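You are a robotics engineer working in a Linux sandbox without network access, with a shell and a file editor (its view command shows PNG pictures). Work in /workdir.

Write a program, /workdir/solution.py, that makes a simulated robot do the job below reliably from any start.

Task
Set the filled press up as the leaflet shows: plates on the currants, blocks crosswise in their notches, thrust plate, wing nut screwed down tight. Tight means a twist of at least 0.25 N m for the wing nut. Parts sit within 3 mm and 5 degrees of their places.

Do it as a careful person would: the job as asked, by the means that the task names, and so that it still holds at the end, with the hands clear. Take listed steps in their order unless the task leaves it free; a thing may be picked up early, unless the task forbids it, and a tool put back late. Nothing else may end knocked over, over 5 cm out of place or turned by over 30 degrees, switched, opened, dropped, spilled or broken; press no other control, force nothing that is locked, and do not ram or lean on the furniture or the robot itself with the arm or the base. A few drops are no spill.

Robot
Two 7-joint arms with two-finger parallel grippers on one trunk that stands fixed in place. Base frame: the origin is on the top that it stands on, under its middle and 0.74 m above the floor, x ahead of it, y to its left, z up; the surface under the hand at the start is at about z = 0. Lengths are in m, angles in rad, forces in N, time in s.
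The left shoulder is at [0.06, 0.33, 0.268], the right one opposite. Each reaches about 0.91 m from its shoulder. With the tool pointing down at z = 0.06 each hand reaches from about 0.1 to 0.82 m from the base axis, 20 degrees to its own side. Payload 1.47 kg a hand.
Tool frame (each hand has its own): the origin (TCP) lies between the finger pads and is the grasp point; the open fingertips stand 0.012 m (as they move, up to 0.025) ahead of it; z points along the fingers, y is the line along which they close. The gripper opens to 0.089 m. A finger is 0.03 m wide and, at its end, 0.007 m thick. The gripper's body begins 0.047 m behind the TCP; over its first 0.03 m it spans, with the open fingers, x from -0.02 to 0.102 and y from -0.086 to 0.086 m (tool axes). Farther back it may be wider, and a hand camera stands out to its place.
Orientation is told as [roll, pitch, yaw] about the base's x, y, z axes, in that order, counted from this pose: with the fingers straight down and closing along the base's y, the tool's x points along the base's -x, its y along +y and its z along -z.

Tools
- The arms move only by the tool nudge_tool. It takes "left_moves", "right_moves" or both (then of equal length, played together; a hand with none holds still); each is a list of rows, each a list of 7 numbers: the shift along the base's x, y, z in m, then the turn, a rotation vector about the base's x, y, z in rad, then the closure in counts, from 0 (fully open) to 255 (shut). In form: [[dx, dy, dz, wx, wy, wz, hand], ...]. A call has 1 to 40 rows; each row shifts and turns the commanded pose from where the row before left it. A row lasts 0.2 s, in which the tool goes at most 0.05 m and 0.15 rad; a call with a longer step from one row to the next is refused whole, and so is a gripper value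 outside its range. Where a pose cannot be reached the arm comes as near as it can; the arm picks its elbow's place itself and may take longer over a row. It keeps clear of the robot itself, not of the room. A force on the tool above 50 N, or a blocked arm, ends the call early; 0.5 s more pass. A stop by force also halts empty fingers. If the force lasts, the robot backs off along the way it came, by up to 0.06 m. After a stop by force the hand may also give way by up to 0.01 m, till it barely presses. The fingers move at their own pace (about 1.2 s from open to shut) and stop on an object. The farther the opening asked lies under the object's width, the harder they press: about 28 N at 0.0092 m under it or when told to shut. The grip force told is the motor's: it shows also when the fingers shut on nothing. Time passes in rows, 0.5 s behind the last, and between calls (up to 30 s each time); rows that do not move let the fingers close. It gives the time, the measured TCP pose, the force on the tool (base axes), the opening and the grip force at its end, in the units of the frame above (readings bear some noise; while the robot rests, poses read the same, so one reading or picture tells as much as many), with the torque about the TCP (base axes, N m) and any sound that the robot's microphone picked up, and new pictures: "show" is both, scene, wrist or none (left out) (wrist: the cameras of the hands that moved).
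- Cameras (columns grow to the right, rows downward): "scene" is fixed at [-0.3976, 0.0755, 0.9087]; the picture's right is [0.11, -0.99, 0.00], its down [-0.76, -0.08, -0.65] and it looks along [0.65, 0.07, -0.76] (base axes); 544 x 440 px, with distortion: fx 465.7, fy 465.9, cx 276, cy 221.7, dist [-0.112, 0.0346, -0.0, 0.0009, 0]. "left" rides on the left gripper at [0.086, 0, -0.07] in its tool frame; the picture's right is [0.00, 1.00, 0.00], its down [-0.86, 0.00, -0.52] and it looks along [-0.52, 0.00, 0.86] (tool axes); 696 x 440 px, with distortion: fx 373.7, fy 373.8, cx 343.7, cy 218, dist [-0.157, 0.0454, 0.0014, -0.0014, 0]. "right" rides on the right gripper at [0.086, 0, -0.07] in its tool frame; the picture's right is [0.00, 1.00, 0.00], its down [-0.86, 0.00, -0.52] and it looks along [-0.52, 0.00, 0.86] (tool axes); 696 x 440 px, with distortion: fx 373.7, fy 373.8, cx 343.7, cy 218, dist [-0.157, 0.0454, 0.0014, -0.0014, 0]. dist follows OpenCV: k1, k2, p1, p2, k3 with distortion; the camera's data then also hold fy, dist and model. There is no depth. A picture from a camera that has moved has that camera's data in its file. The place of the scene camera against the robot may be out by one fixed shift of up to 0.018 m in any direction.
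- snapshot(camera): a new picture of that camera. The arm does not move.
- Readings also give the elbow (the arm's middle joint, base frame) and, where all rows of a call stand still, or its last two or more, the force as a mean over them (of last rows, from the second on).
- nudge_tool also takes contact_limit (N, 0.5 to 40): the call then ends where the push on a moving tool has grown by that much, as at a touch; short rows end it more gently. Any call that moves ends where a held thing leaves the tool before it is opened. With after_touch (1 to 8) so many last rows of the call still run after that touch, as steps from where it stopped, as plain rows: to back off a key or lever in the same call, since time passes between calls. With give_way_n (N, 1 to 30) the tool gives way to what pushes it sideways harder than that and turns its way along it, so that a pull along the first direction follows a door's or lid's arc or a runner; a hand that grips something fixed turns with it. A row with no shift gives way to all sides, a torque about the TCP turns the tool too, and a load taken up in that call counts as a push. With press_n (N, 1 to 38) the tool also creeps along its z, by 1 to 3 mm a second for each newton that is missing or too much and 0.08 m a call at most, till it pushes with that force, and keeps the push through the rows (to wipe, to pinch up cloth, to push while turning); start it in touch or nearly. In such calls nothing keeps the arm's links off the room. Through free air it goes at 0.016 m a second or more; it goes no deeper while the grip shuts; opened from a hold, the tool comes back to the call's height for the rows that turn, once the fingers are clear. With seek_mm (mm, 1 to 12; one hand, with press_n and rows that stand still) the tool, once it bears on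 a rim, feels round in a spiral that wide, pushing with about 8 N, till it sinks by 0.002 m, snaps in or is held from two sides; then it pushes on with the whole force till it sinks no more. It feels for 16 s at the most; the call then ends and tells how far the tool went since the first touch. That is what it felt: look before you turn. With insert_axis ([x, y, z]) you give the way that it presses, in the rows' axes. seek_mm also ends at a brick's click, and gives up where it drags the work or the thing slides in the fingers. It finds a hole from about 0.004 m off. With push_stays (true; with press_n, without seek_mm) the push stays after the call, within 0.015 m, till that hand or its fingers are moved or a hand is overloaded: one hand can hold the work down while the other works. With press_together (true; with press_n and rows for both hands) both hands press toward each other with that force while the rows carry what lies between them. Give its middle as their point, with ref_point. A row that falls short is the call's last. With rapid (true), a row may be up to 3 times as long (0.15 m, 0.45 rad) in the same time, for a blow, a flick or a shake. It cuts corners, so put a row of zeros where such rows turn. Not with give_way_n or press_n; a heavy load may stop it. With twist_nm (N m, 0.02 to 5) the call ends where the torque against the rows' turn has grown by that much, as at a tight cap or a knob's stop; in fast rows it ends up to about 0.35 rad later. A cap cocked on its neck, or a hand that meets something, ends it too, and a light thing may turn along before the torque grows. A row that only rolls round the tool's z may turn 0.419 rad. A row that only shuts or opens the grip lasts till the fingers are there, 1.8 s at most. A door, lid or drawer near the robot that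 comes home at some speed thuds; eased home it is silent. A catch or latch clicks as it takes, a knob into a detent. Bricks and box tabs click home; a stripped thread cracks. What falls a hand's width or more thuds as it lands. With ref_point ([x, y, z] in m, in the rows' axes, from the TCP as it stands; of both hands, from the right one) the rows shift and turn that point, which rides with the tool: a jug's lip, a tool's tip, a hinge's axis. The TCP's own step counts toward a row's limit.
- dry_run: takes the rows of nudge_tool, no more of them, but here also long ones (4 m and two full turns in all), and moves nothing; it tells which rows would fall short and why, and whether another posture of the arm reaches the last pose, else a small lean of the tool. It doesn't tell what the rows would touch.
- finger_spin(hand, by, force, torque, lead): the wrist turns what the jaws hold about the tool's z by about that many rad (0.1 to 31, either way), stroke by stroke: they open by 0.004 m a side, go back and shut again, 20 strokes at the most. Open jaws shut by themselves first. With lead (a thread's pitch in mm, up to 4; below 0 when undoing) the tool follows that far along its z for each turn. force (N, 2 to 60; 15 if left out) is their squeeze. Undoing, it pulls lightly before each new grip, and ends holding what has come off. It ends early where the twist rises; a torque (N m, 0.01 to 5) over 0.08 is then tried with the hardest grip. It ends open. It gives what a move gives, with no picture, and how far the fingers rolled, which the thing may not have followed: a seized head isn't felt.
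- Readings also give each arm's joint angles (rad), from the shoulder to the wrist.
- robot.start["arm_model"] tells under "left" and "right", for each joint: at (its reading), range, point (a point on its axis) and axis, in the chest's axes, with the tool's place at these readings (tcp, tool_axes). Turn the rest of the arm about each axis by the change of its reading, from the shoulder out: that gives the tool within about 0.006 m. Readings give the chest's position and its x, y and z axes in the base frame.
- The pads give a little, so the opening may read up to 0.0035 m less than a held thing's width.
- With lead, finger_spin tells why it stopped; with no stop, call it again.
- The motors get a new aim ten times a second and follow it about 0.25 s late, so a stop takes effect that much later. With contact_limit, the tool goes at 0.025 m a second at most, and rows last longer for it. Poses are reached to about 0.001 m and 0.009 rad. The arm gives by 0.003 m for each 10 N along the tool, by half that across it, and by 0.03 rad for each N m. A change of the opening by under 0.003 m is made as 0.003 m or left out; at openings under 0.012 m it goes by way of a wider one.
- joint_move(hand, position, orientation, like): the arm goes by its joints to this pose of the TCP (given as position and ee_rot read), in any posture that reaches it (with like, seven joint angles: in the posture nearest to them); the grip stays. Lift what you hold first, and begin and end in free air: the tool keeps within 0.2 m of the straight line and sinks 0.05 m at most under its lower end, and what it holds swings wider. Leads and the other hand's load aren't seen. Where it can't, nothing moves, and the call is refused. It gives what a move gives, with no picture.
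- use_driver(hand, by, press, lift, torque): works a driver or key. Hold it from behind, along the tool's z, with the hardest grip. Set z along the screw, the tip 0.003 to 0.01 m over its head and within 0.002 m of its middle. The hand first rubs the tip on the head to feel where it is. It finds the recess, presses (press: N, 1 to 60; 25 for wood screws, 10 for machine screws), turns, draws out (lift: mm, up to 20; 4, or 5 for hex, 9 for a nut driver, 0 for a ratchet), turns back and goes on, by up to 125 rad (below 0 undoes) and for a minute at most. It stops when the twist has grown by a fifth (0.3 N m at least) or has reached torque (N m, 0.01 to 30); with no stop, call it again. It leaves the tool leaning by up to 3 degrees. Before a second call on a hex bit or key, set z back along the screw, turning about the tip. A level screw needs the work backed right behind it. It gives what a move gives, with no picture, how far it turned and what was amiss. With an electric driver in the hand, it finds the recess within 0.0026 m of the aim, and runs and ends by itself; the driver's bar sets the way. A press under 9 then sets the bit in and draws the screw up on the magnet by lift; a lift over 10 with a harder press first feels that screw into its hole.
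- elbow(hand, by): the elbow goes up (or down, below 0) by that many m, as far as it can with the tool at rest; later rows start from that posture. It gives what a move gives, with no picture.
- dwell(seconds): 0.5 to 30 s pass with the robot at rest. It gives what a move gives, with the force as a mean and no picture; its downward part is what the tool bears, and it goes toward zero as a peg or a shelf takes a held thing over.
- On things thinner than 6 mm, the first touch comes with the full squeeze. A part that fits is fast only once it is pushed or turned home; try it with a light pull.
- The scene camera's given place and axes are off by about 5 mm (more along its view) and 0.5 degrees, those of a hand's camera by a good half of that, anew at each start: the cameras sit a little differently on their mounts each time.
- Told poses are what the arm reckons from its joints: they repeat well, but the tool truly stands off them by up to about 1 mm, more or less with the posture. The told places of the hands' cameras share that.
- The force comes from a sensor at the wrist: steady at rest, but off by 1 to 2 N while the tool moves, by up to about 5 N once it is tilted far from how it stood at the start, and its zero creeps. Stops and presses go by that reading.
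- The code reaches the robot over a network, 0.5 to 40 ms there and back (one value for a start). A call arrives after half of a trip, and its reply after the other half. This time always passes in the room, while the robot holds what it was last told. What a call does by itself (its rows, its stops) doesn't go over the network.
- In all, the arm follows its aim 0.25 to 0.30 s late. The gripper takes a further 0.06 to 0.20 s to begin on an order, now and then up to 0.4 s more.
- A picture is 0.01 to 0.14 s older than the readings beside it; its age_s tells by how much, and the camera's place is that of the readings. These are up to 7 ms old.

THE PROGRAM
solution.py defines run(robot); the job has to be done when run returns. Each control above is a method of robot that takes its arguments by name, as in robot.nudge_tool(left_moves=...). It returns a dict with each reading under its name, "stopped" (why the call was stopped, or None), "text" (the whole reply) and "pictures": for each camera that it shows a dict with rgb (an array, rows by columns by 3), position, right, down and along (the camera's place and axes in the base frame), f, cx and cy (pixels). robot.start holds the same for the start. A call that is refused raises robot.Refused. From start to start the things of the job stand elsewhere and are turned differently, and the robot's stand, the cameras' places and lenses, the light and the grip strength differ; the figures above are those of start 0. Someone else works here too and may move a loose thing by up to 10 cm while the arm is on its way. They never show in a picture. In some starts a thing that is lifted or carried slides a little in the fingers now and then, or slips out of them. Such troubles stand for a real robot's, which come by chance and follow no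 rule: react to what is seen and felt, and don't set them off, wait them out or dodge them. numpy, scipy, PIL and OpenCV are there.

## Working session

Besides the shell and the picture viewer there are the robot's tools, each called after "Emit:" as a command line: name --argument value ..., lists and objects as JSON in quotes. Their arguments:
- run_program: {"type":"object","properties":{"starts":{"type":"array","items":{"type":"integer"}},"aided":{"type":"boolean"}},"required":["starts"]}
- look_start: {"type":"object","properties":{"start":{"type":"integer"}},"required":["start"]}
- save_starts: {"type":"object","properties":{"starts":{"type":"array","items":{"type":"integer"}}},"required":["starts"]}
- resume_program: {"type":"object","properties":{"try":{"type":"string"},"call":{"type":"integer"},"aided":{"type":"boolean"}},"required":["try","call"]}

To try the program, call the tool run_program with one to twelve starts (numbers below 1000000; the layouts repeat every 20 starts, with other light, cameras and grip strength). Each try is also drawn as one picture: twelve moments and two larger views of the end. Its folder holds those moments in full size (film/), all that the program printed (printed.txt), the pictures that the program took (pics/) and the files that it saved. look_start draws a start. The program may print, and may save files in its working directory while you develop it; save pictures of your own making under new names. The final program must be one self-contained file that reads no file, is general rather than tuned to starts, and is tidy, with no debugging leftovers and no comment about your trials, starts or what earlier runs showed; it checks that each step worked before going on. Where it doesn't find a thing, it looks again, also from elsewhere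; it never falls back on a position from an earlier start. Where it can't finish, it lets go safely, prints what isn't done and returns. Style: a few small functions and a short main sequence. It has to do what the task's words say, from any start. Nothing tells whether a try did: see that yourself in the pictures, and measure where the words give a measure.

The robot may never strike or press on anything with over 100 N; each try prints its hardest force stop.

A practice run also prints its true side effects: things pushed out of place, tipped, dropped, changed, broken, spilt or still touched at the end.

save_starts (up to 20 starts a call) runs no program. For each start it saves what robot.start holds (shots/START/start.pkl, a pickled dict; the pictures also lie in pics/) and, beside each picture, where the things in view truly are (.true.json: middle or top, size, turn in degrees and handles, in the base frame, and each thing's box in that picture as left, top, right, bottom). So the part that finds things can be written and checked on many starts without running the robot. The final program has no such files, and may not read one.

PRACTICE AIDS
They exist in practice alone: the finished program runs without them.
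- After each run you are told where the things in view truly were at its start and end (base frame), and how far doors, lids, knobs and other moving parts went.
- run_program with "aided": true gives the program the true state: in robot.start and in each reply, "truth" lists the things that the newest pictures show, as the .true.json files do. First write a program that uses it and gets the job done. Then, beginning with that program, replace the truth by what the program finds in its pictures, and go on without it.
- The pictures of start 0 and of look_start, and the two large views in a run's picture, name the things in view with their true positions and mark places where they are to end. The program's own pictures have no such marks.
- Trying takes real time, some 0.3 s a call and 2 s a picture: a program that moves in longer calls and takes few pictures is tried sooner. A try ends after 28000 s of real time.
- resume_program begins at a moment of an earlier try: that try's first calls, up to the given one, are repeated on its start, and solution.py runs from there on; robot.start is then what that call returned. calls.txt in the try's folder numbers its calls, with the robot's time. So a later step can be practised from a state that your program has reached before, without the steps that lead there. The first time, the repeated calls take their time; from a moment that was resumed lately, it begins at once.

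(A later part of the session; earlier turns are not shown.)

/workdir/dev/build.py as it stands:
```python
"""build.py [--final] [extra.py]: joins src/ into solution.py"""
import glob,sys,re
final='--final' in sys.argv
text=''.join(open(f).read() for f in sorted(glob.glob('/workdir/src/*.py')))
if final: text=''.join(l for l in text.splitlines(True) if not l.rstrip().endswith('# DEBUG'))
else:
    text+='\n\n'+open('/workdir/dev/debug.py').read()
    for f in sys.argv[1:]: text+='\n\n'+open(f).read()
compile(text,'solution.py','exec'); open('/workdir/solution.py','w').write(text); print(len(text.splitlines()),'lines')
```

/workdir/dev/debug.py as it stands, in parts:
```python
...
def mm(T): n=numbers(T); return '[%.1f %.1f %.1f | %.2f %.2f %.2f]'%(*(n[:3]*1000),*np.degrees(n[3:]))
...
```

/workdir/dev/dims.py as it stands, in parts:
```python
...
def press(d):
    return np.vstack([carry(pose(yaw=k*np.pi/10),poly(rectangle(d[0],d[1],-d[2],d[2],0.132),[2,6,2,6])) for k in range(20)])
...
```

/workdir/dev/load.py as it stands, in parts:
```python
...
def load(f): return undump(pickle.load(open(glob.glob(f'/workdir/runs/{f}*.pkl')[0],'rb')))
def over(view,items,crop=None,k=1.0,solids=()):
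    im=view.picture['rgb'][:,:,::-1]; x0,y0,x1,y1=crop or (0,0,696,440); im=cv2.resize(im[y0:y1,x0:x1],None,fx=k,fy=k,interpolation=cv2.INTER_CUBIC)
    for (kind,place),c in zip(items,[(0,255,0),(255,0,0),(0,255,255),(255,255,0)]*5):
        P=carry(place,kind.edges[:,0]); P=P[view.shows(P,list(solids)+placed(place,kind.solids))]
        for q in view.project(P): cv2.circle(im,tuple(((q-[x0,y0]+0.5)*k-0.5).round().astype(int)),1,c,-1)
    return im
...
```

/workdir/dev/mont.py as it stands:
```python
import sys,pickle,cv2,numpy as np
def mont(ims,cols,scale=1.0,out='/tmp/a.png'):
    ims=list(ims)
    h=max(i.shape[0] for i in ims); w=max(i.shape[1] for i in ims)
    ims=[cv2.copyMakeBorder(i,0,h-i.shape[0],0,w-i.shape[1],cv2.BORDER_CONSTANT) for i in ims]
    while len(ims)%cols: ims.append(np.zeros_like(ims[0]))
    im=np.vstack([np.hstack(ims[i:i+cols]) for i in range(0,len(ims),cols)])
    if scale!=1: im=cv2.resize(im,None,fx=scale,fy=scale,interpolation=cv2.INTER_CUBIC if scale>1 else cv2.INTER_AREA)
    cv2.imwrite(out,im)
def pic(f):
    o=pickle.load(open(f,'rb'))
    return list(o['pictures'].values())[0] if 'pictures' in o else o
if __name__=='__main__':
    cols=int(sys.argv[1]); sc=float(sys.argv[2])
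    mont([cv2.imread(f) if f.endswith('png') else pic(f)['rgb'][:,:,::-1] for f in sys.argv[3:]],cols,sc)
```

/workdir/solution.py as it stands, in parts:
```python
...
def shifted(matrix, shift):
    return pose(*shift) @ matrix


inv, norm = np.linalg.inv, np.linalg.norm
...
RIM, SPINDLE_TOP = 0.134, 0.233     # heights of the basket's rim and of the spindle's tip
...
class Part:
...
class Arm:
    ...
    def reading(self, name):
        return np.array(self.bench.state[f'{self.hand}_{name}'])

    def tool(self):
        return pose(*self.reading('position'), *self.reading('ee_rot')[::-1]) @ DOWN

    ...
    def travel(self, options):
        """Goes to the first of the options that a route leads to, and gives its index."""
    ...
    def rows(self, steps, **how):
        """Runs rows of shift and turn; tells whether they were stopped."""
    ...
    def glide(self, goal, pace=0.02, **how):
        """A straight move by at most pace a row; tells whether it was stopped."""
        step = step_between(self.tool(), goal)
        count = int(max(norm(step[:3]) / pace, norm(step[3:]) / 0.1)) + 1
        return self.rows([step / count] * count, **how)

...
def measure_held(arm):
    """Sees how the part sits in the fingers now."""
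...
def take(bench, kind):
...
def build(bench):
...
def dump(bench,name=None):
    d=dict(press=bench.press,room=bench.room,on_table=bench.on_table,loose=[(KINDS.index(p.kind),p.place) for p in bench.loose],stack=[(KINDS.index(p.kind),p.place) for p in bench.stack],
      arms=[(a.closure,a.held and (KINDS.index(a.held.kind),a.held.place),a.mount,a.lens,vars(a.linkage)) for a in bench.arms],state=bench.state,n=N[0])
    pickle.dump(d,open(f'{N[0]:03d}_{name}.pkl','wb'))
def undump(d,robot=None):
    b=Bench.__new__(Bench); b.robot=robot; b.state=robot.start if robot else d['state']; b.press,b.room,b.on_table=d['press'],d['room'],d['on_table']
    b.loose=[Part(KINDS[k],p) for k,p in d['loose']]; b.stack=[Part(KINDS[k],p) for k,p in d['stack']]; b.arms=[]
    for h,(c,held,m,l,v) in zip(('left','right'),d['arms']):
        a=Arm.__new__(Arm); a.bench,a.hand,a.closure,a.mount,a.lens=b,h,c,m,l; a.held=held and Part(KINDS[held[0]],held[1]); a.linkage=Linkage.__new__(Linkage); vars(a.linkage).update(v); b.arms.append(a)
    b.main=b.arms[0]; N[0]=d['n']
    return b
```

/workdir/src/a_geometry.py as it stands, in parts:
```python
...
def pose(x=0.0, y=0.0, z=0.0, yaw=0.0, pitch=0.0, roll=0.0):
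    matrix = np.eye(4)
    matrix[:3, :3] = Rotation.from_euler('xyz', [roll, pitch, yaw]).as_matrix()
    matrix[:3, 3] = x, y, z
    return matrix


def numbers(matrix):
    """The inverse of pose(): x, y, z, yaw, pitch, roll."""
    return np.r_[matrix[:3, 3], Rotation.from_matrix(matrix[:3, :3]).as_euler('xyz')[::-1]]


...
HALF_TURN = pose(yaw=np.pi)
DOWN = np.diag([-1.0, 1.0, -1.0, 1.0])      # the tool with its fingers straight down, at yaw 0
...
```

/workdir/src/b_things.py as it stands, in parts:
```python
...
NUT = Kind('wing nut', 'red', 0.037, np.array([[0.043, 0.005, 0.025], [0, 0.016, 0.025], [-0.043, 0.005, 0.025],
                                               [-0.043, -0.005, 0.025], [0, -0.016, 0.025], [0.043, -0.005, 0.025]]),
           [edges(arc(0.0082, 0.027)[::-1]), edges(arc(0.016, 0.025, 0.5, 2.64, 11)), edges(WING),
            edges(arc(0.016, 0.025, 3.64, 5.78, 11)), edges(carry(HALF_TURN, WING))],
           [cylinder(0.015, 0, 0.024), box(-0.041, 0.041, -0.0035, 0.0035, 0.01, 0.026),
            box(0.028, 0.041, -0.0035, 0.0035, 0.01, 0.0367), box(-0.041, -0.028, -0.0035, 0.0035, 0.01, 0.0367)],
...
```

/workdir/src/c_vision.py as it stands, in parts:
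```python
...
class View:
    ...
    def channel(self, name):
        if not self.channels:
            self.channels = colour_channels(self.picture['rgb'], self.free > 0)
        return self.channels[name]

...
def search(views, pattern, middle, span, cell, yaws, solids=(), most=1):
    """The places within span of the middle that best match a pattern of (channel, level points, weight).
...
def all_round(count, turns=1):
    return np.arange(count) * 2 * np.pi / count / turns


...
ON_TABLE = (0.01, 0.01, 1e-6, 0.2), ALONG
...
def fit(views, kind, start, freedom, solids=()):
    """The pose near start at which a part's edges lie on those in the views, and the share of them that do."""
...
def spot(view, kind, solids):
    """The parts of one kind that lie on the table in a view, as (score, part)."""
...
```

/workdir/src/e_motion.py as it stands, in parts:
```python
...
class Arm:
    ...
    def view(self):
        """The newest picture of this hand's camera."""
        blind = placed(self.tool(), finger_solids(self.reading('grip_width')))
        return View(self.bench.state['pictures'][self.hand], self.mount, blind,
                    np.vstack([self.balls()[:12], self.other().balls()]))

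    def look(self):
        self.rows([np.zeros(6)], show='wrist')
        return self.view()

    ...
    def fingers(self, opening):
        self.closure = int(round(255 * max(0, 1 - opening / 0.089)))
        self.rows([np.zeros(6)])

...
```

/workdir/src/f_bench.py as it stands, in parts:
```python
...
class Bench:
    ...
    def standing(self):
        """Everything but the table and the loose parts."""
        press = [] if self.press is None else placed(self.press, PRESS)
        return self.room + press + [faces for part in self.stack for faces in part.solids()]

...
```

Emit:
run_program --starts '[13,2]'

```text
start 13: the program ran to its end; ended at 295 s after 143 calls; force stops 0; side effects: none; picture: runs/012_start13/film.png
truly, at the start (base frame, m): pressing plate middle [0.466, 0.467, 0.016], turned -168.0 degrees; pressing plate middle [0.558, 0.353, 0.016], turned -122.0 degrees; press block middle [0.335, 0.387, 0.012], turned -160.0 degrees; press block middle [0.22, 0.079, 0.012], turned 59.0 degrees; press block middle [0.211, -0.072, 0.012], turned 60.0 degrees; press block middle [0.216, 0.244, 0.012], turned -175.0 degrees; press block middle [0.376, -0.202, 0.012], turned -60.0 degrees; press block middle [0.334, -0.008, 0.012], turned -129.0 degrees; thrust plate middle [0.669, 0.472, 0.009], turned -48.0 degrees; wing nut middle [0.755, 0.403, 0.018], turned -167.0 degrees; juice dish middle [0.417, 0.078, 0.013], turned -135.0 degrees
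truly, at the end (base frame, m): pressing plate middle [0.441, 0.196, 0.14], turned -135.0 degrees; pressing plate middle [0.392, 0.244, 0.14], turned 45.0 degrees; press block middle [0.44, 0.242, 0.158], turned 135.0 degrees; press block middle [0.395, 0.197, 0.158], turned 135.0 degrees; press block middle [0.263, -0.018, 0.01], turned 77.0 degrees; press block middle [0.216, 0.244, 0.012], turned -175.0 degrees; press block middle [0.376, -0.202, 0.012], turned -60.0 degrees; press block middle [0.395, 0.242, 0.172], turned -135.0 degrees; thrust plate middle [0.669, 0.472, 0.009], turned -48.0 degrees; wing nut middle [0.755, 0.403, 0.018], turned -167.0 degrees; juice dish middle [0.417, 0.078, 0.013], turned -135.0 degrees
  0.   -0.01]
  held [-39.0 0.4 -38.8 | 179.85 0.77 -0.34] share 0.80 F [ 0.1  0.4 -0.4]
  held [-39.1 0.4 -38.5 | 179.82 0.65 -0.33] share 0.77 F [ 0.   0.4 -0.3]
  staves 0.48 [1.0 0.2 0.0 | 0.02 0.00 0.00]
  down True [-0.1 -0.2 3.1 | 0.34 0.02 0.07] [ 0.1  0.2 -0.3] [-0.02  0.02  0.01]
  held [-39.1 0.4 -38.5 | 179.79 0.64 -0.33] share 0.77 F [ 0.1  0.2 -0.2]
  lies [-0.6 -0.7 -0.5 | 0.02 -0.40 -0.04] share 0.86 [438.8 243.1 145.9 | -45.10 -0.40 -0.04]
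BLOCK [88]
  seen [220.2 79.0 0.0 | 58.78 0.00 0.00] was off by [-1.3 -1.0 0.0 | -0.06 0.00 0.00]
  at grip False 0.88 [ 0.4584 -0.1664  0.2   ]
  width 0.02 26.1 [-38.2 0.7 -37.6 | -0.22 0.12 0.11]
  held [-38.2 0.4 -37.9 | -0.16 -0.36 0.12] share 0.89 F [ 0.2  0.2 -0.3]
    travel 4 off [ 0.14 -0.   -0.11 -0.   -0.06  0.    0.06]
  held [-38.1 0.3 -37.8 | -0.12 -0.31 0.11] share 0.81 F [ 0.1  0.4 -0.3]
  held [-38.3 0.3 -37.5 | -0.12 0.16 0.11] share 0.72 F [ 0.2  0.2 -0.2]
  staves 0.41 [0.9 0.6 0.0 | 0.08 0.00 0.00]
  down True [-0.5 0.3 -0.3 | -0.29 0.05 0.11] [0.1 0.2 0.3] [-0.06 -0.02  0.02]
  held [-38.3 0.3 -37.4 | -0.14 0.23 0.10] share 0.68 F [0.  0.3 0.2]
  lies [-0.1 0.7 0.3 | -0.03 0.55 0.48] share 0.81 [393.9 197.5 146.7 | 134.85 0.55 0.48]
BLOCK [110]
  seen [334.2 -6.7 0.0 | 51.08 0.00 0.00] was off by [1.0 0.2 0.0 | 0.16 0.00 0.00]
  at grip False 0.75 [0.4302 0.0584 1.    ]
  width 0.02 26.3 [-38.3 0.1 -38.6 | 0.15 -0.11 -0.00]
  held [-37.7 0.4 -38.6 | -0.25 -1.59 -0.00] share 0.62 F [ 0.1  0.6 -0.4]
    travel 4 off [ 0.42 -0.03 -0.36 -0.   -0.14  0.01  0.13]
  held [-38.1 0.3 -38.9 | -0.37 -0.63 0.01] share 0.64 F [ 0.2  0.2 -0.2]
  held [-38.3 0.3 -38.7 | -0.17 -0.53 0.01] share 0.65 F [ 0.2  0.4 -0.3]
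  staves 0.47 [0.6 -0.5 0.0 | 0.02 0.00 0.00]
  down True [0.3 -0.4 3.1 | 0.04 -0.01 0.29] [-0.5  0.2  0.5] [-0.05 -0.01  0.01]
  held [-38.3 0.3 -38.5 | -0.22 -0.58 0.01] share 0.66 F [-0.5  0.1  0.2]
  lies [0.0 0.2 0.1 | 0.00 0.99 0.71] share 0.91 [394.3 243.5 160.5 | 44.88 0.99 0.71]
BLOCK [131]
  seen [211.3 -72.0 0.0 | 60.26 0.00 0.00] was off by [-1.9 -2.3 0.0 | 0.06 0.00 0.00]
  at grip False 0.76 [ 0.7308 -0.3852  0.2   ]
  width 0.02 25.6 [-38.0 1.1 -37.6 | -0.39 0.00 0.00]
  held [-37.8 0.3 -38.3 | -0.14 -0.32 0.00] share 0.73 F [ 0.   0.3 -0.4]
   call 142 nudge_tool stopped: stopped in row 9 (left hand): the held thing left the tool; the commanded pose is now the measured one
TROUBLE the press block slipped out of the fingers [142] [313.5 -17.2 129.9 | 56.78 0.11 -0.11]

start 2: the program crashed; ended at 480 s after 241 calls; force stops 0; side effects: none; picture: runs/012_start2/film.png
truly, at the start (base frame, m): pressing plate middle [0.431, 0.384, 0.016], turned 135.0 degrees; pressing plate middle [0.542, 0.452, 0.016], turned -14.0 degrees; press block middle [0.22, 0.17, 0.012], turned 129.0 degrees; press block middle [0.275, 0.353, 0.012], turned 64.0 degrees; press block middle [0.185, 0.062, 0.012], turned -55.0 degrees; press block middle [0.096, -0.129, 0.012], turned -5.0 degrees; press block middle [0.394, -0.088, 0.012], turned -57.0 degrees; press block middle [0.289, -0.14, 0.012], turned 119.0 degrees; thrust plate middle [0.737, 0.495, 0.009], turned -19.0 degrees; wing nut middle [0.629, 0.553, 0.018], turned -93.0 degrees; juice dish middle [0.417, 0.078, 0.013], turned -135.0 degrees
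truly, at the end (base frame, m): pressing plate middle [0.442, 0.195, 0.14], turned -135.0 degrees; pressing plate middle [0.394, 0.244, 0.14], turned 45.0 degrees; press block middle [0.441, 0.242, 0.186], turned -45.0 degrees; press block middle [0.44, 0.243, 0.158], turned 135.0 degrees; press block middle [0.441, 0.197, 0.172], turned 45.0 degrees; press block middle [0.395, 0.197, 0.186], turned -45.0 degrees; press block middle [0.396, 0.197, 0.158], turned -45.0 degrees; press block middle [0.396, 0.242, 0.172], turned -135.0 degrees; thrust plate middle [0.418, 0.219, 0.207], turned -62.0 degrees; wing nut middle [0.629, 0.553, 0.018], turned -93.0 degrees; juice dish middle [0.417, 0.078, 0.013], turned -135.0 degrees
.06 0.00 0.00]
  down True [-0.3 -0.3 3.5 | -0.07 0.41 -0.15] [ 0.  -0.5 -0.1] [0.08 0.01 0.  ]
  held [-35.5 -0.2 -38.4 | -0.27 -0.12 0.07] share 0.80 F [ 0.  -0.3 -0.2]
  lies [-1.6 -0.8 -0.0 | 0.19 0.76 -0.65] share 0.93 [396.7 196.6 173.7 | 134.87 0.76 -0.65]
BLOCK [175]
  seen [220.6 170.2 -0.0 | 128.91 0.00 0.00] was off by [-1.0 1.7 -0.0 | -0.18 0.00 0.00]
  at grip False 0.84 [-0.8077  0.883   0.8   ]
  width 0.02 27.9 [-37.2 0.1 -37.8 | 179.89 -0.11 0.00]
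  held [-36.6 -0.1 -38.7 | 179.64 0.47 0.00] share 0.83 F [-0.1 -0.4 -0.5]
    travel 4 off [ 0.01  0.   -0.01  0.   -0.01 -0.    0.01]
  held [-36.6 -0.2 -38.6 | 179.64 0.36 0.01] share 0.82 F [ 0.  -0.2 -0.1]
  held [-36.8 -0.2 -38.4 | 179.67 0.09 0.02] share 0.87 F [-0.1 -0.1 -0.2]
  staves 0.27 [0.2 -0.3 0.0 | -0.06 0.00 0.00]
  down True [0.0 -0.2 3.4 | -0.02 0.09 -0.04] [-0.2 -0.3  0. ] [ 0.06 -0.01  0.01]
  held [-36.8 -0.2 -38.4 | 179.67 0.06 0.03] share 0.85 F [-0.1 -0.3 -0.1]
  lies [0.9 0.3 0.2 | 0.04 -0.41 0.39] share 0.89 [441.3 241.7 173.9 | -45.28 -0.41 0.39]
THRUST [218]
  seen [736.9 494.9 0.0 | 0.39 0.00 0.00] was off by [0.5 -1.6 0.0 | 0.00 0.00 0.00]
  at grip False 0.63 [-0.3429 -0.1061 -1.2   ]
  width 0.0351 27.7 [0.4 -0.1 -31.6 | -152.09 0.03 -0.31]
  held [0.9 -0.3 -30.9 | -152.06 -0.01 -0.23] share 0.91 F [-0.2 -0.3 -3. ]
    travel 3 off [-0.26 -0.01  0.22  0.    0.08  0.   -0.07]
  held [1.0 -0.3 -31.0 | -152.07 0.12 -0.22] share 0.87 F [ 0.  -0.3 -3.1]
  held [1.0 -0.3 -31.0 | -152.07 0.16 -0.22] share 0.87 F [-0.1  0.  -2.8]
  staves 0.45 [0.2 0.3 0.0 | 0.05 0.00 0.00]
  down True [0.2 0.6 0.1 | -0.24 -0.03 -0.12] [ 0.1 -0.1 -2.2] [ 0.02 -0.01  0.  ]
  held [0.9 -0.3 -30.8 | -152.04 0.35 -0.18] share 0.71 F [-0.1  0.  -2.6]
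  lies [1.5 0.8 0.8 | 0.08 -0.26 0.26] share 0.80 [419.3 219.1 198.6 | -45.24 -0.26 0.26]
NUT [241]
Traceback (most recent call last):
  File "solution.py", line 908, in run
    build(bench)
    ~~~~~^^^^^^^
  File "solution.py", line 895, in build
    take(bench, NUT)
    ~~~~^^^^^^^^^^^^
  File "solution.py", line 870, in take
    return grasp(bench, arm, min(choices, key=lambda choice: choice[0])[1], holds_of(kind))
                             ~~~^^^^^^^^^^^^^^^^^^^^^^^^^^^^^^^^^^^^^^^
ValueError: min() iterable argument is empty
```

```bash
cd /workdir && grep -E "^\[|lies|down|travel" runs/012_start2/printed.txt | cut -c1-150; cat > /tmp/t1.py <<'E'
exec(open('/workdir/dev/load.py').read())
for f in sorted(glob.glob('runs/012_start2/*hover.pkl')+glob.glob('runs/012_start2/*survey.pkl')):
    d=pickle.load(open(f,'rb')); print(f[-14:],[mm(p) for k,p in d['loose'] if k==3])
E
python3 /tmp/t1.py
```

```text
['block', 'block', 'block', 'block', 'block', 'block', 'g nut', 'plate', 'plate', 'plate']
    travel 5 off [-0.6  -0.05  0.52 -0.01  0.18  0.02 -0.16]
  down True [-0.3 0.2 -0.2 | -0.15 0.06 -0.01] [0.1 0.  0.2] [-0.06  0.03  0.01]
  lies [-1.1 0.2 -0.0 | -0.05 0.35 0.18] share 0.93 [441.2 197.5 124.0 | -135.37 0.35 0.18]
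    travel 4 off [-0.5  -0.05  0.39 -0.01  0.21  0.03 -0.22]
  down True [0.2 -0.0 -0.5 | -0.07 -0.13 -0.13] [ 0.  -0.1  0.4] [0.02 0.04 0.01]
  lies [1.4 -0.2 -0.5 | -0.01 -0.27 0.37] share 0.93 [396.4 243.3 123.5 | 44.67 -0.27 0.37]
    travel 4 off [-0.44 -0.03  0.36 -0.    0.16  0.01 -0.16]
  down True [0.1 -0.1 3.3 | -0.32 -0.15 -0.34] [-0.1 -0.2 -0.4] [0.05 0.   0.  ]
  lies [-0.4 -0.7 0.5 | -0.81 0.59 -0.57] share 0.89 [441.3 242.3 146.2 | 133.87 0.59 -0.57]
    travel 3 off [ 0.26 -0.01 -0.2  -0.   -0.11  0.01  0.11]
  down True [0.3 -0.7 0.0 | 0.18 -0.01 0.26] [ 0.  -0.3  0.7] [0.06 0.01 0.  ]
  lies [-1.0 -0.9 -0.4 | 0.13 0.49 -0.10] share 0.84 [396.3 197.1 145.3 | 134.82 0.49 -0.10]
    travel 3 off [ 0.3  -0.02 -0.24 -0.   -0.12  0.01  0.11]
  down True [0.1 -0.1 -0.1 | 0.08 0.12 -0.00] [ 0.2 -0.2  0.4] [ 0.01 -0.01  0.01]
  lies [-1.4 0.3 -0.1 | 0.16 0.49 -0.22] share 0.92 [396.4 243.2 159.6 | -135.16 0.49 -0.22]
    travel 4 off [ 0.14 -0.   -0.12  0.   -0.04 -0.    0.04]
  down True [-0.2 -0.6 0.0 | 0.38 0.12 -0.07] [0.  0.2 0.9] [-0.04  0.    0.  ]
  lies [-1.4 0.1 0.1 | 0.48 0.74 0.05] share 0.88 [441.4 197.8 159.9 | -134.84 0.74 0.05]
    travel 3 off [ 0.59 -0.07 -0.45 -0.01 -0.25  0.04  0.25]
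  down True [-0.3 -0.3 3.5 | -0.07 0.41 -0.15] [ 0.  -0.5 -0.1] [0.08 0.01 0.  ]
  lies [-1.6 -0.8 -0.0 | 0.19 0.76 -0.65] share 0.93 [396.7 196.6 173.7 | 134.87 0.76 -0.65]
    travel 4 off [ 0.01  0.   -0.01  0.   -0.01 -0.    0.01]
  down True [0.0 -0.2 3.4 | -0.02 0.09 -0.04] [-0.2 -0.3  0. ] [ 0.06 -0.01  0.01]
  lies [0.9 0.3 0.2 | 0.04 -0.41 0.39] share 0.89 [441.3 241.7 173.9 | -45.28 -0.41 0.39]
    travel 3 off [-0.26 -0.01  0.22  0.    0.08  0.   -0.07]
  down True [0.2 0.6 0.1 | -0.24 -0.03 -0.12] [ 0.1 -0.1 -2.2] [ 0.02 -0.01  0.  ]
  lies [1.5 0.8 0.8 | 0.08 -0.26 0.26] share 0.80 [419.3 219.1 198.6 | -45.24 -0.26 0.26]
022_survey.pkl ['[629.2 554.8 -0.0 | 86.74 0.00 0.00]']
/026_hover.pkl ['[629.2 554.8 -0.0 | 86.74 0.00 0.00]']
/048_hover.pkl ['[630.4 551.8 -0.0 | 86.96 0.00 0.00]']
/070_hover.pkl ['[630.4 551.8 -0.0 | 86.96 0.00 0.00]']
/093_hover.pkl ['[630.4 551.8 -0.0 | 86.96 0.00 0.00]']
/114_hover.pkl ['[630.4 551.8 -0.0 | 86.96 0.00 0.00]']
/136_hover.pkl ['[630.4 551.8 -0.0 | 86.96 0.00 0.00]']
/157_hover.pkl ['[630.4 551.8 -0.0 | 86.96 0.00 0.00]']
/178_hover.pkl ['[630.4 551.8 -0.0 | 86.96 0.00 0.00]']
/222_hover.pkl []
```

View /workdir/runs/012_start2/film.png

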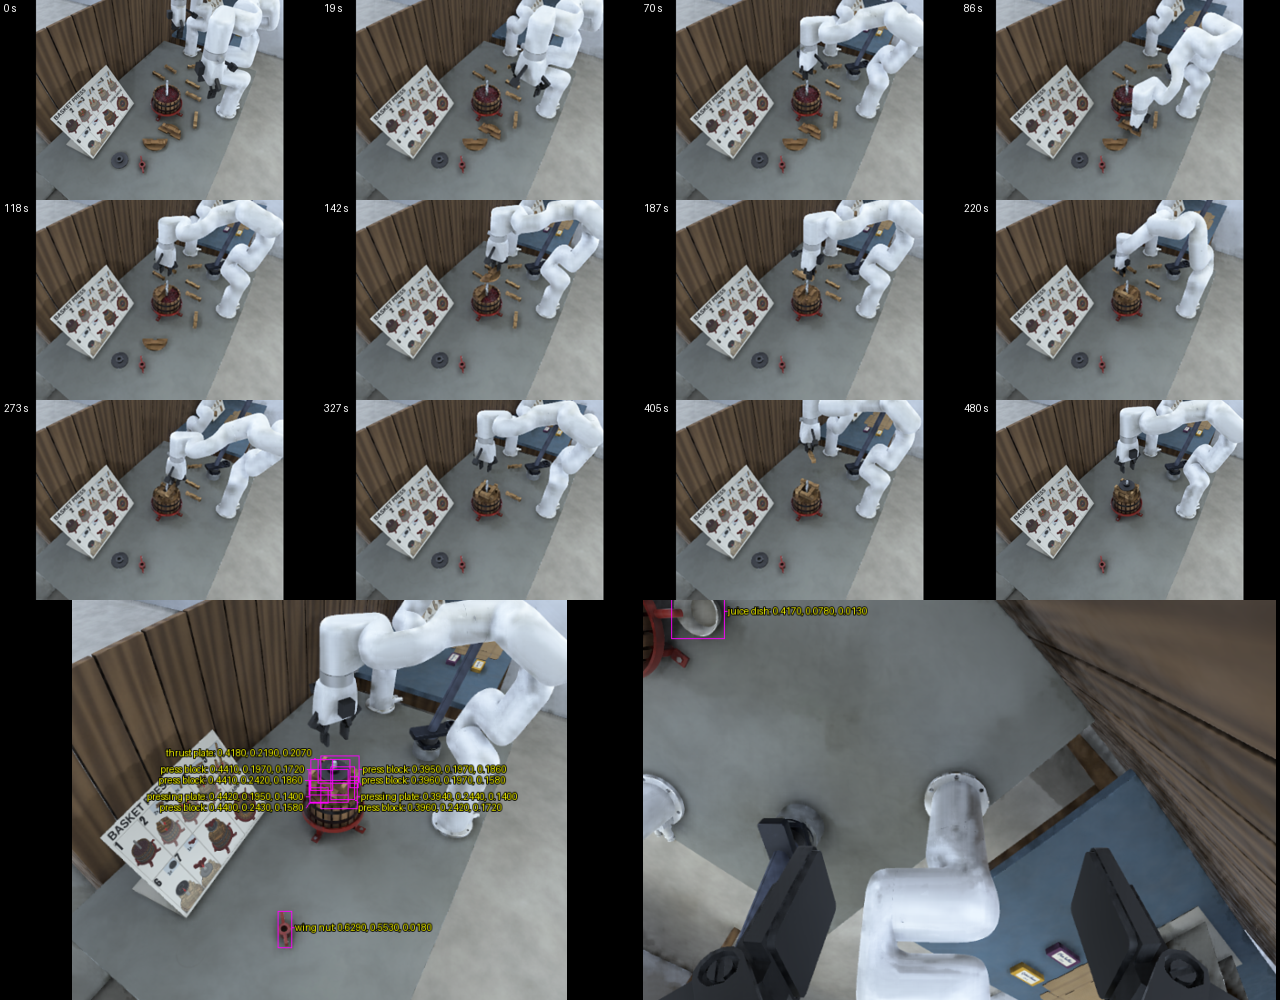

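```bash
cd /workdir && cat > /tmp/t1.py <<'E'
exec(open('/workdir/dev/load.py').read())
b=load('012_start2/222'); v=b.main.view()
print([(round(s,2),mm(p.place)) for s,p in spot(v,NUT,b.standing())])
pl,s=fit([v],NUT,pose(0.6304,0.5518,0,np.radians(87)),ON_TABLE); print(mm(pl),s)
print(search([v],NUT.pattern,(0.63,0.55),0.1,0.002,all_round(30,2))[0][0])
cv2.imwrite('/tmp/a.png',np.hstack([over(v,[(NUT,pl)]),cv2.cvtColor((v.channel('red')*255).astype(np.uint8),cv2.COLOR_GRAY2BGR)]))
E
python3 /tmp/t1.py
```

```text
[(np.float64(1.23), '[635.4 549.8 0.0 | 93.68 0.00 0.00]')]
[631.1 553.1 -0.0 | 87.29 0.00 0.00] 0.8571428571428571
0.84666055
```

View /tmp/a.png

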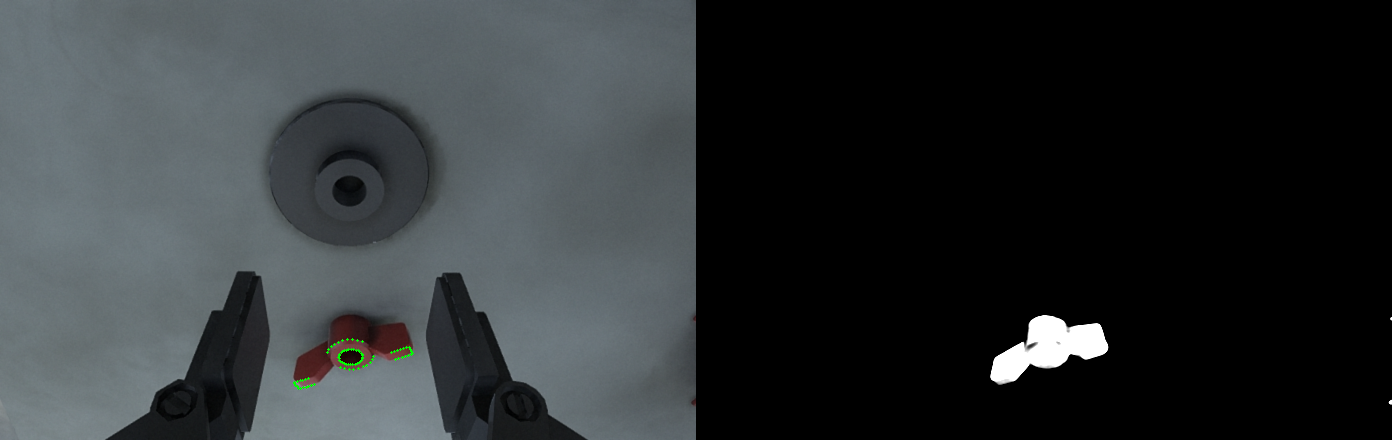

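```bash
cd /workdir && cat > /tmp/x.py <<'E'
D=pickle.loads(BLOB)
def run(robot):
    bench=undump(D,robot); arm=bench.main
    bench.loose=[Part(NUT,pose(0.6311,0.5531,0,np.radians(87.3)))]
    take(bench,NUT)
    slots=[bench.press@pose(z=SPINDLE_TOP,yaw=y) for y in all_round(24)]
    paths=[[shifted(s@inv(arm.held.place),[0,0,0.025]),s@inv(arm.held.place)] for s in slots]
    options=sorted(arm.options(paths,bench.room,0.032,arm.held),key=lambda o:o[0]+abs(o[2][6]-1.6))
    slot=slots[arm.travel(options)]
    measure_held(arm)
    arm.glide(slot@pose(z=0.006)@inv(arm.held.place),0.01)
    measure_held(arm)
    t=arm.glide(slot@pose(z=-0.02)@inv(arm.held.place),0.001,contact_limit=3)
    rep=lambda w:print(w,N,mm(inv(bench.press)@arm.tool()@held),arm.reading('wrist_force'),arm.reading('torque'),arm.reading('joint angles')[6],arm.reading('grip_width'),bench.state['stopped'])
    held=arm.held.place
    rep('touch'); dump(bench,'touch')
    for k in range(4):
        ref=(bench.press[:3,3]-arm.tool()[:3,3])*[1,1,0]
        arm.rows([[0,0,0,0,0,-np.pi/24]]*6,press_n=4,twist_nm=0.2,ref_point=ref.tolist()); rep('turn')
    print(bench.state['text'])
    measure_held(arm); dump(bench,'turned')
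E
cat > dev/resume.py <<'E'
"""resume.py DUMPGLOB extra.py: builds solution.py with a dump embedded as BLOB (pictures dropped)"""
import sys,glob,pickle,subprocess
d=pickle.load(open(glob.glob(f'/workdir/runs/{sys.argv[1]}*.pkl')[0],'rb')); d['state']=None
open('/tmp/blob.py','w').write('BLOB=%r\n'%pickle.dumps(d))
subprocess.run(['python3','/workdir/dev/build.py','/tmp/blob.py']+sys.argv[2:]); print('call',d['n'])
E
python3 dev/resume.py 012_start2/241 /tmp/x.py; tail -3 runs/012_start2/calls.txt
```

```text
962 lines
call 241
239 477.8 s nudge_tool
240 479.2 s nudge_tool
241 480.0 s nudge_tool
```

Emit:
resume_program --try "012_start2" --call 241

```text
start 2: the program ran to its end; ended at 522 s after 20 calls; force stops 0; side effects: sk nut is still touched; picture: runs/013_start2/film.png
truly, at the start (base frame, m): pressing plate middle [0.431, 0.384, 0.016], turned 135.0 degrees; pressing plate middle [0.542, 0.452, 0.016], turned -14.0 degrees; press block middle [0.22, 0.17, 0.012], turned 129.0 degrees; press block middle [0.275, 0.353, 0.012], turned 64.0 degrees; press block middle [0.185, 0.062, 0.012], turned -55.0 degrees; press block middle [0.096, -0.129, 0.012], turned -5.0 degrees; press block middle [0.394, -0.088, 0.012], turned -57.0 degrees; press block middle [0.289, -0.14, 0.012], turned 119.0 degrees; thrust plate middle [0.737, 0.495, 0.009], turned -19.0 degrees; wing nut middle [0.629, 0.553, 0.018], turned -93.0 degrees; juice dish middle [0.417, 0.078, 0.013], turned -135.0 degrees
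truly, at the end (base frame, m): pressing plate middle [0.442, 0.195, 0.14], turned -135.0 degrees; pressing plate middle [0.394, 0.244, 0.14], turned 45.0 degrees; press block middle [0.441, 0.242, 0.186], turned -45.0 degrees; press block middle [0.44, 0.243, 0.158], turned 135.0 degrees; press block middle [0.441, 0.197, 0.172], turned 45.0 degrees; press block middle [0.395, 0.197, 0.186], turned -45.0 degrees; press block middle [0.396, 0.197, 0.158], turned -45.0 degrees; press block middle [0.396, 0.242, 0.172], turned -135.0 degrees; thrust plate middle [0.418, 0.219, 0.207], turned -62.0 degrees; wing nut middle [0.417, 0.219, 0.245], turned -105.0 degrees; juice dish middle [0.417, 0.078, 0.013], turned -135.0 degrees; leaflet middle [0.815, 0.235, 0.133], turned -129.0 degrees
  seen [629.8 552.9 0.0 | 87.01 0.00 0.00] was off by [-0.3 1.2 0.0 | -0.29 0.00 0.00]
  at grip False 0.84 [-0.1246  0.568  -0.4   ]
  width 0.032 28.1 [-0.5 0.1 -29.8 | -0.16 -0.11 0.29]
  held [1.1 -0.3 -30.3 | -0.33 -1.33 0.30] share 0.79 F [ 0.2 -0.1 -1.9]
    travel 3 off [-0.03  0.    0.03 -0.    0.01  0.   -0.01]
  held [0.9 -0.3 -30.4 | -0.33 -0.98 0.29] share 0.62 F [ 0.  -0.2 -1.5]
  held [1.1 -0.3 -30.5 | -1.02 -1.11 0.28] share 0.69 F [-0.1  0.  -1.7]
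touch [256] [-0.2 0.8 229.4 | 29.22 -0.20 0.15] [ 0.  -0.2 -1.5] [ 0.03 -0.01  0.01] 1.611 0.032 stopped in row 12 (left hand): the force on the tool changed by as much as was asked; the commanded pose now lies on the row's line, as far along as the tool got
turn [257] [0.9 -0.8 227.0 | -15.41 -0.20 -0.02] [-2.9  0.   0.6] [0.09 0.17 0.04] 0.864 0.032 None
turn [258] [0.5 -0.9 226.7 | -60.51 -0.32 -0.02] [-3.3 -1.3  0.2] [0.   0.08 0.05] 0.099 0.032 None
turn [259] [0.2 -0.7 226.4 | -105.72 -0.20 0.15] [-4.9 -1.2  2.4] [-0.07  0.05  0.04] -0.668 0.032 None
turn [260] [0.1 -0.3 226.1 | -150.81 -0.02 0.26] [-4.7 -3.3  0.3] [-0.03  0.01  0.03] -1.431 0.032 None
clock: 520.9
left_position: [0.4171, 0.2193, 0.2566]
left_ee_rot: [0.0, 0.019, 1.307]
left_wrist_force: [-4.7, -3.3, 0.3]
left_torque: [-0.03, 0.01, 0.03]
left_grip_width: 0.032
left_grasp_force: 27.6
left_joint angles: [0.698, -0.367, -0.361, 2.3, -0.117, 1.187, -1.431]
left_elbow: [0.027, 0.382, 0.559]
right_position: [0.3195, -0.3303, 0.4999]
right_ee_rot: [-0.002, 0.003, 3.138]
right_wrist_force: [0.3, 0.0, -0.2]
right_torque: [0.0, 0.09, -0.01]
right_grip_width: 0.0889
right_grasp_force: 0.0
right_joint angles: [0.002, -0.541, -0.002, 1.728, 0.0, 1.951, 0.002]
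right_elbow: [-0.0458, -0.33, 0.5459]
left joints allow a turn about the tool's z of: [2.443, -4.712]
chest position: [0.0001, -0.0001, 0.268]
chest axes: [[1.0, 0.0, 0.0], [0.0, 1.0, 0.0], [0.0, 0.0, 1.0]]
  held [0.8 -0.2 -30.5 | -0.36 -1.76 0.28] share 0.81 F [-4.5 -3.3  0.3]
```

```bash
cd /workdir && cat > /tmp/x.py <<'E'
D=pickle.loads(BLOB)
def run(robot):
    bench=undump(D,robot); arm=bench.main
    held=arm.held.place; arm.held=None
    rep=lambda w:print(w,N,mm(inv(bench.press)@arm.tool()@held),arm.reading('wrist_force'),arm.reading('torque'),arm.reading('joint angles')[6],arm.reading('grip_width'),(bench.state['stopped'] or '')[:90], [l for l in bench.state['text'].split('\n') if 'heard' in l])
    for stroke in range(11):
        n=numbers(inv(bench.press)@arm.tool()@held)
        grip=bench.press@pose(z=n[2],yaw=n[3]+np.pi)@pose(z=0.03)@HALF_TURN@DOWN
        arm.fingers(0.05)
        arm.glide(shifted(arm.tool(),[0,0,0.042]))
        arm.rows([[0,0,0,0,0,np.pi/8]]*8)
        held=inv(pose(z=0.03)@HALF_TURN@DOWN)
        arm.glide(shifted(grip,[0,0,0.042]))
        arm.glide(grip,0.005,contact_limit=5); 
        arm.fingers(0); rep('grip')
        s=arm.rows([[0,0,0,0,0,-np.pi/24]]*24,press_n=3,twist_nm=0.15); rep('turn')
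        if s: break
    dump(bench,'met')
    for k in range(6):
        s=arm.rows([[0,0,0,0,0,-0.03]]*3); rep('more')
        if abs(arm.reading('torque')[2])>0.6: break
    arm.fingers(0.05); rep('open')
    arm.glide(shifted(arm.tool(),[0,0,0.08])); arm.look(); dump(bench,'done')
E
python3 dev/resume.py 013_start2/*turned /tmp/x.py; tail -2 runs/013_start2/calls.txt
```

```text
964 lines
call 261
260 520.9 s nudge_tool
261 521.7 s nudge_tool
```

Emit:
resume_program --try "013_start2" --call 261

```text
start 2: the program ran to its end; ended at 627 s after 51 calls; force stops 0; side effects: none; picture: runs/014_start2/film.png
truly, at the start (base frame, m): pressing plate middle [0.431, 0.384, 0.016], turned 135.0 degrees; pressing plate middle [0.542, 0.452, 0.016], turned -14.0 degrees; press block middle [0.22, 0.17, 0.012], turned 129.0 degrees; press block middle [0.275, 0.353, 0.012], turned 64.0 degrees; press block middle [0.185, 0.062, 0.012], turned -55.0 degrees; press block middle [0.096, -0.129, 0.012], turned -5.0 degrees; press block middle [0.394, -0.088, 0.012], turned -57.0 degrees; press block middle [0.289, -0.14, 0.012], turned 119.0 degrees; thrust plate middle [0.737, 0.495, 0.009], turned -19.0 degrees; wing nut middle [0.629, 0.553, 0.018], turned -93.0 degrees; juice dish middle [0.417, 0.078, 0.013], turned -135.0 degrees
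truly, at the end (base frame, m): pressing plate middle [0.442, 0.195, 0.14], turned -135.0 degrees; pressing plate middle [0.394, 0.244, 0.14], turned 45.0 degrees; press block middle [0.441, 0.242, 0.186], turned -45.0 degrees; press block middle [0.44, 0.243, 0.158], turned 135.0 degrees; press block middle [0.441, 0.197, 0.172], turned 45.0 degrees; press block middle [0.395, 0.197, 0.186], turned -45.0 degrees; press block middle [0.396, 0.197, 0.158], turned -45.0 degrees; press block middle [0.396, 0.242, 0.172], turned -135.0 degrees; thrust plate middle [0.418, 0.219, 0.207], turned -62.0 degrees; wing nut middle [0.417, 0.219, 0.242], turned -173.0 degrees; juice dish middle [0.417, 0.078, 0.013], turned -135.0 degrees
grip [267] [-0.8 -0.2 267.8 | 5.74 -0.29 -0.17] [-0.1  0.1  0.1] [-0.03 -0.01  0.  ] 3.058 0.0  []
turn [268] [-0.7 -0.4 248.3 | -174.51 -0.29 -0.29] [-4.7 -2.1  2.7] [-0.02  0.02  0.03] 0.141 0.0  []
grip [274] [-0.1 -0.4 258.9 | 5.34 -0.11 0.11] [ 0.2 -0.1  0.1] [0.01 0.01 0.  ] 3.056 0.0  []
turn [275] [-0.4 -1.0 246.3 | -174.51 0.11 0.17] [-0.4  0.5  3.4] [ 0.03 -0.02  0.02] 0.127 0.0  []
grip [281] [-0.1 0.2 258.5 | 5.51 -0.40 0.23] [-0.1  0.   0. ] [ 0.   -0.03  0.01] 3.061 0.0  []
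turn [282] [0.1 0.7 246.0 | -174.51 0.00 -0.11] [-0.2 -1.7  3.5] [-0.04  0.02  0.01] 0.133 0.0  []
grip [288] [0.1 0.0 263.0 | 5.74 -0.23 -0.06] [-0.2  0.1  0.1] [-0.01 -0.04  0.01] 3.061 0.0  []
turn [289] [0.9 -0.6 246.2 | -174.80 -0.11 0.11] [-2.  -1.7  3.2] [0.02 0.02 0.03] 0.131 0.0  []
grip [295] [-1.0 -1.1 246.2 | 5.05 -0.11 -0.40] [-0.6  2.4  1.9] [ 0.07 -0.02 -0.01] 3.06 0.0075  []
turn [296] [2.9 0.2 245.3 | -174.97 0.29 -0.11] [-7.2 -5.4  4. ] [0.05 0.19 0.04] 0.117 0.0075  []
grip [302] [-0.4 -0.7 245.2 | 4.94 -0.23 -0.17] [-0.9  0.6  0.7] [ 0.03  0.04 -0.04] 3.058 0.0057  []
   call 303 nudge_tool stopped: stopped in row 8 (left hand): the held thing left the tool; the commanded pose is now the measured one
turn [303] [-0.4 -0.6 245.1 | -41.36 0.00 -0.17] [ 0.  -0.1  0. ] [ 0.02  0.   -0.01] 2.295 0.0 stopped in row 8 (left hand): the held thing left the tool; the commanded pose is now the  []
more [304] [-0.3 -0.6 245.2 | -46.46 -0.11 0.00] [-0.4 -0.2  0.3] [0.02 0.   0.  ] 2.231 0.0  []
more [305] [-0.3 -0.6 245.4 | -51.79 -0.11 -0.00] [-0.1 -0.1  0.1] [ 0.02 -0.02  0.  ] 2.161 0.0  []
more [306] [-0.5 -1.0 245.4 | -56.94 -0.11 -0.00] [-0.1  0.   0.1] [ 0.   -0.01  0.  ] 2.075 0.0  []
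more [307] [-0.5 -0.9 245.5 | -61.81 -0.11 -0.00] [-0.1 -0.1  0. ] [ 0.01 -0.03  0.  ] 1.997 0.0  []
more [308] [-0.5 -0.9 245.5 | -67.20 0.00 0.00] [0.  0.1 0.1] [-0.01 -0.01 -0.01] 1.904 0.0  []
more [309] [-0.5 -0.6 245.2 | -72.36 -0.11 0.00] [-0.4 -0.3  0.4] [-0.02 -0.01 -0.02] 1.82 0.0  []
open [310] [-0.4 -0.9 245.4 | -72.36 0.00 -0.11] [-0.2 -0.1  0. ] [ 0.01 -0.03  0.  ] 1.82 0.0497  []
```

```bash
cd /workdir && python3 - <<'E'
s=open('/tmp/x.py').read()
s=s.replace("pose(z=0.03)@HALF_TURN@DOWN","pose(z=0.03)@DOWN").replace("rep('grip')","rep('grip') if stroke<2 else 0")
open('/tmp/x.py','w').write(s)
E
python3 dev/resume.py 013_start2/*turned /tmp/x.py
```

```text
964 lines
call 261
```

Emit:
resume_program --try "013_start2" --call 261

```text
start 2: the program ran to its end; ended at 698 s after 86 calls; force stops 0; side effects: none; picture: runs/015_start2/film.png
truly, at the start (base frame, m): pressing plate middle [0.431, 0.384, 0.016], turned 135.0 degrees; pressing plate middle [0.542, 0.452, 0.016], turned -14.0 degrees; press block middle [0.22, 0.17, 0.012], turned 129.0 degrees; press block middle [0.275, 0.353, 0.012], turned 64.0 degrees; press block middle [0.185, 0.062, 0.012], turned -55.0 degrees; press block middle [0.096, -0.129, 0.012], turned -5.0 degrees; press block middle [0.394, -0.088, 0.012], turned -57.0 degrees; press block middle [0.289, -0.14, 0.012], turned 119.0 degrees; thrust plate middle [0.737, 0.495, 0.009], turned -19.0 degrees; wing nut middle [0.629, 0.553, 0.018], turned -93.0 degrees; juice dish middle [0.417, 0.078, 0.013], turned -135.0 degrees
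truly, at the end (base frame, m): pressing plate middle [0.442, 0.195, 0.14], turned -135.0 degrees; pressing plate middle [0.394, 0.244, 0.14], turned 45.0 degrees; press block middle [0.441, 0.242, 0.186], turned -45.0 degrees; press block middle [0.44, 0.243, 0.158], turned 135.0 degrees; press block middle [0.441, 0.197, 0.172], turned 45.0 degrees; press block middle [0.395, 0.197, 0.186], turned -45.0 degrees; press block middle [0.396, 0.197, 0.158], turned -45.0 degrees; press block middle [0.396, 0.242, 0.172], turned -135.0 degrees; thrust plate middle [0.418, 0.219, 0.207], turned -62.0 degrees; wing nut middle [0.417, 0.219, 0.234], turned 47.0 degrees; juice dish middle [0.417, 0.078, 0.013], turned -135.0 degrees
grip [267] [0.3 -0.6 225.8 | 29.44 0.00 -0.40] [-2.6  0.7  0.8] [0.02 0.05 0.01] 1.566 0.032  []
turn [268] [1.0 0.1 224.7 | -150.60 -0.11 -0.11] [-3.4 -1.9  1.7] [ 0.   -0.04  0.05] -1.456 0.032  []
grip [274] [0.6 -0.4 225.3 | 29.21 0.00 -0.11] [-2.6  0.5  0.3] [0.04 0.03 0.  ] 1.534 0.032  []
turn [275] [0.7 -0.3 224.2 | -150.77 -0.17 -0.17] [-0.7  0.3  2.5] [0.04 0.02 0.05] -1.48 0.032  []
turn [282] [1.1 0.1 222.3 | -151.11 0.11 0.23] [-4.1  1.4  1.1] [-0.05 -0.09  0.04] -1.508 0.032  []
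turn [289] [0.6 -0.2 220.7 | -150.88 -0.29 0.11] [-5.1  1.5  3.2] [ 0.01 -0.04  0.05] -1.511 0.032  []
turn [296] [1.1 0.2 219.2 | -151.17 -0.11 -0.29] [-4.2 -1.4  2.3] [-0.05 -0.07  0.04] -1.525 0.032  []
turn [303] [1.3 -0.1 218.2 | -151.17 0.17 0.40] [-4.8 -0.6  1.3] [-0.02 -0.08  0.04] -1.538 0.032  []
turn [310] [0.9 -0.1 217.3 | -151.40 0.00 -0.17] [-2.  -2.1  2.4] [-0.02  0.01  0.04] -1.541 0.032  []
turn [317] [1.1 0.2 216.5 | -151.80 -0.11 -0.23] [-4.3 -1.   3.8] [-0.01 -0.04  0.04] -1.548 0.032  []
turn [324] [0.5 -0.3 216.0 | -151.86 0.11 0.29] [-4.7  1.7  3.1] [ 0.   -0.16  0.01] -1.559 0.032  []
turn [331] [0.7 -0.3 214.6 | -151.69 -0.11 0.11] [-5.4  1.3  3.2] [0.01 0.02 0.03] -1.553 0.032  []
turn [338] [0.8 -0.1 213.1 | -151.57 -0.23 0.00] [-4.5 -1.   1.6] [-0.04 -0.12  0.04] -1.552 0.032  []
more [339] [0.9 -0.1 213.1 | -156.90 -0.11 0.00] [-4.1  1.3  1.8] [-0.03 -0.09  0.04] -1.641 0.032  []
more [340] [0.9 -0.1 213.1 | -161.77 -0.11 0.00] [-4.1  0.6  2. ] [ 0.04 -0.02  0.04] -1.723 0.032  []
more [341] [0.8 -0.1 213.0 | -166.98 -0.11 -0.11] [-4.3  0.9  2.1] [0.02 0.02 0.04] -1.812 0.032  []
more [342] [0.8 -0.1 213.0 | -172.26 -0.11 -0.11] [-4.5  0.7  2. ] [-0.04 -0.09  0.04] -1.901 0.032  []
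more [343] [0.9 -0.1 213.0 | -177.47 -0.11 0.00] [-4.   0.8  1.8] [-0.05 -0.01  0.04] -1.988 0.032  []
more [344] [1.0 -0.1 212.9 | 177.66 0.11 0.00] [-3.8  0.9  1.8] [-0.05 -0.01  0.19] -2.072 0.032  []
open [345] [1.0 -0.1 212.9 | 177.66 0.11 0.00] [0.  0.2 0.2] [-0.02 -0.01  0.  ] -2.072 0.0491  []
```

```bash
cd /workdir && cat > /tmp/x.py <<'E'
D=pickle.loads(BLOB)
def run(robot):
    bench=undump(D,robot); arm=bench.main
    held=inv(pose(z=0.03)@DOWN); arm.held=None
    rep=lambda w:print(w,N,mm(inv(bench.press)@arm.tool()@held),arm.reading('wrist_force'),arm.reading('torque'),arm.reading('joint angles')[6],arm.reading('grip_width'),(bench.state['stopped'] or '')[:190], [l for l in bench.state['text'].split('\n') if 'heard' in l])
    n=numbers(inv(bench.press)@arm.tool()@held)
    grip=bench.press@pose(z=0.219,yaw=n[3]+np.pi)@pose(z=0.03)@DOWN
    arm.fingers(0.05)
    arm.glide(shifted(arm.tool(),[0,0,0.042]))
    arm.rows([[0,0,0,0,0,np.pi/8]]*8)
    arm.glide(shifted(grip,[0,0,0.042]))
    arm.glide(grip,0.005,contact_limit=5); 
    arm.fingers(0); rep('grip')
    s=arm.rows([[0,0,0,0,0,-np.pi/24]]*24,press_n=3,twist_nm=0.3); rep('turn')
    arm.rows([np.zeros(6)]*3); rep('still')
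    for k in range(8):
        s=arm.rows([[0,0,0,0,0,-0.02]]*2); rep('more')
        if abs(arm.reading('torque')[2])>0.9: break
    arm.fingers(0.05); rep('open')
    arm.glide(shifted(arm.tool(),[0,0,0.08])); arm.look(); dump(bench,'done')
E
python3 dev/resume.py 015_start2/*met /tmp/x.py
```

```text
961 lines
call 338
```

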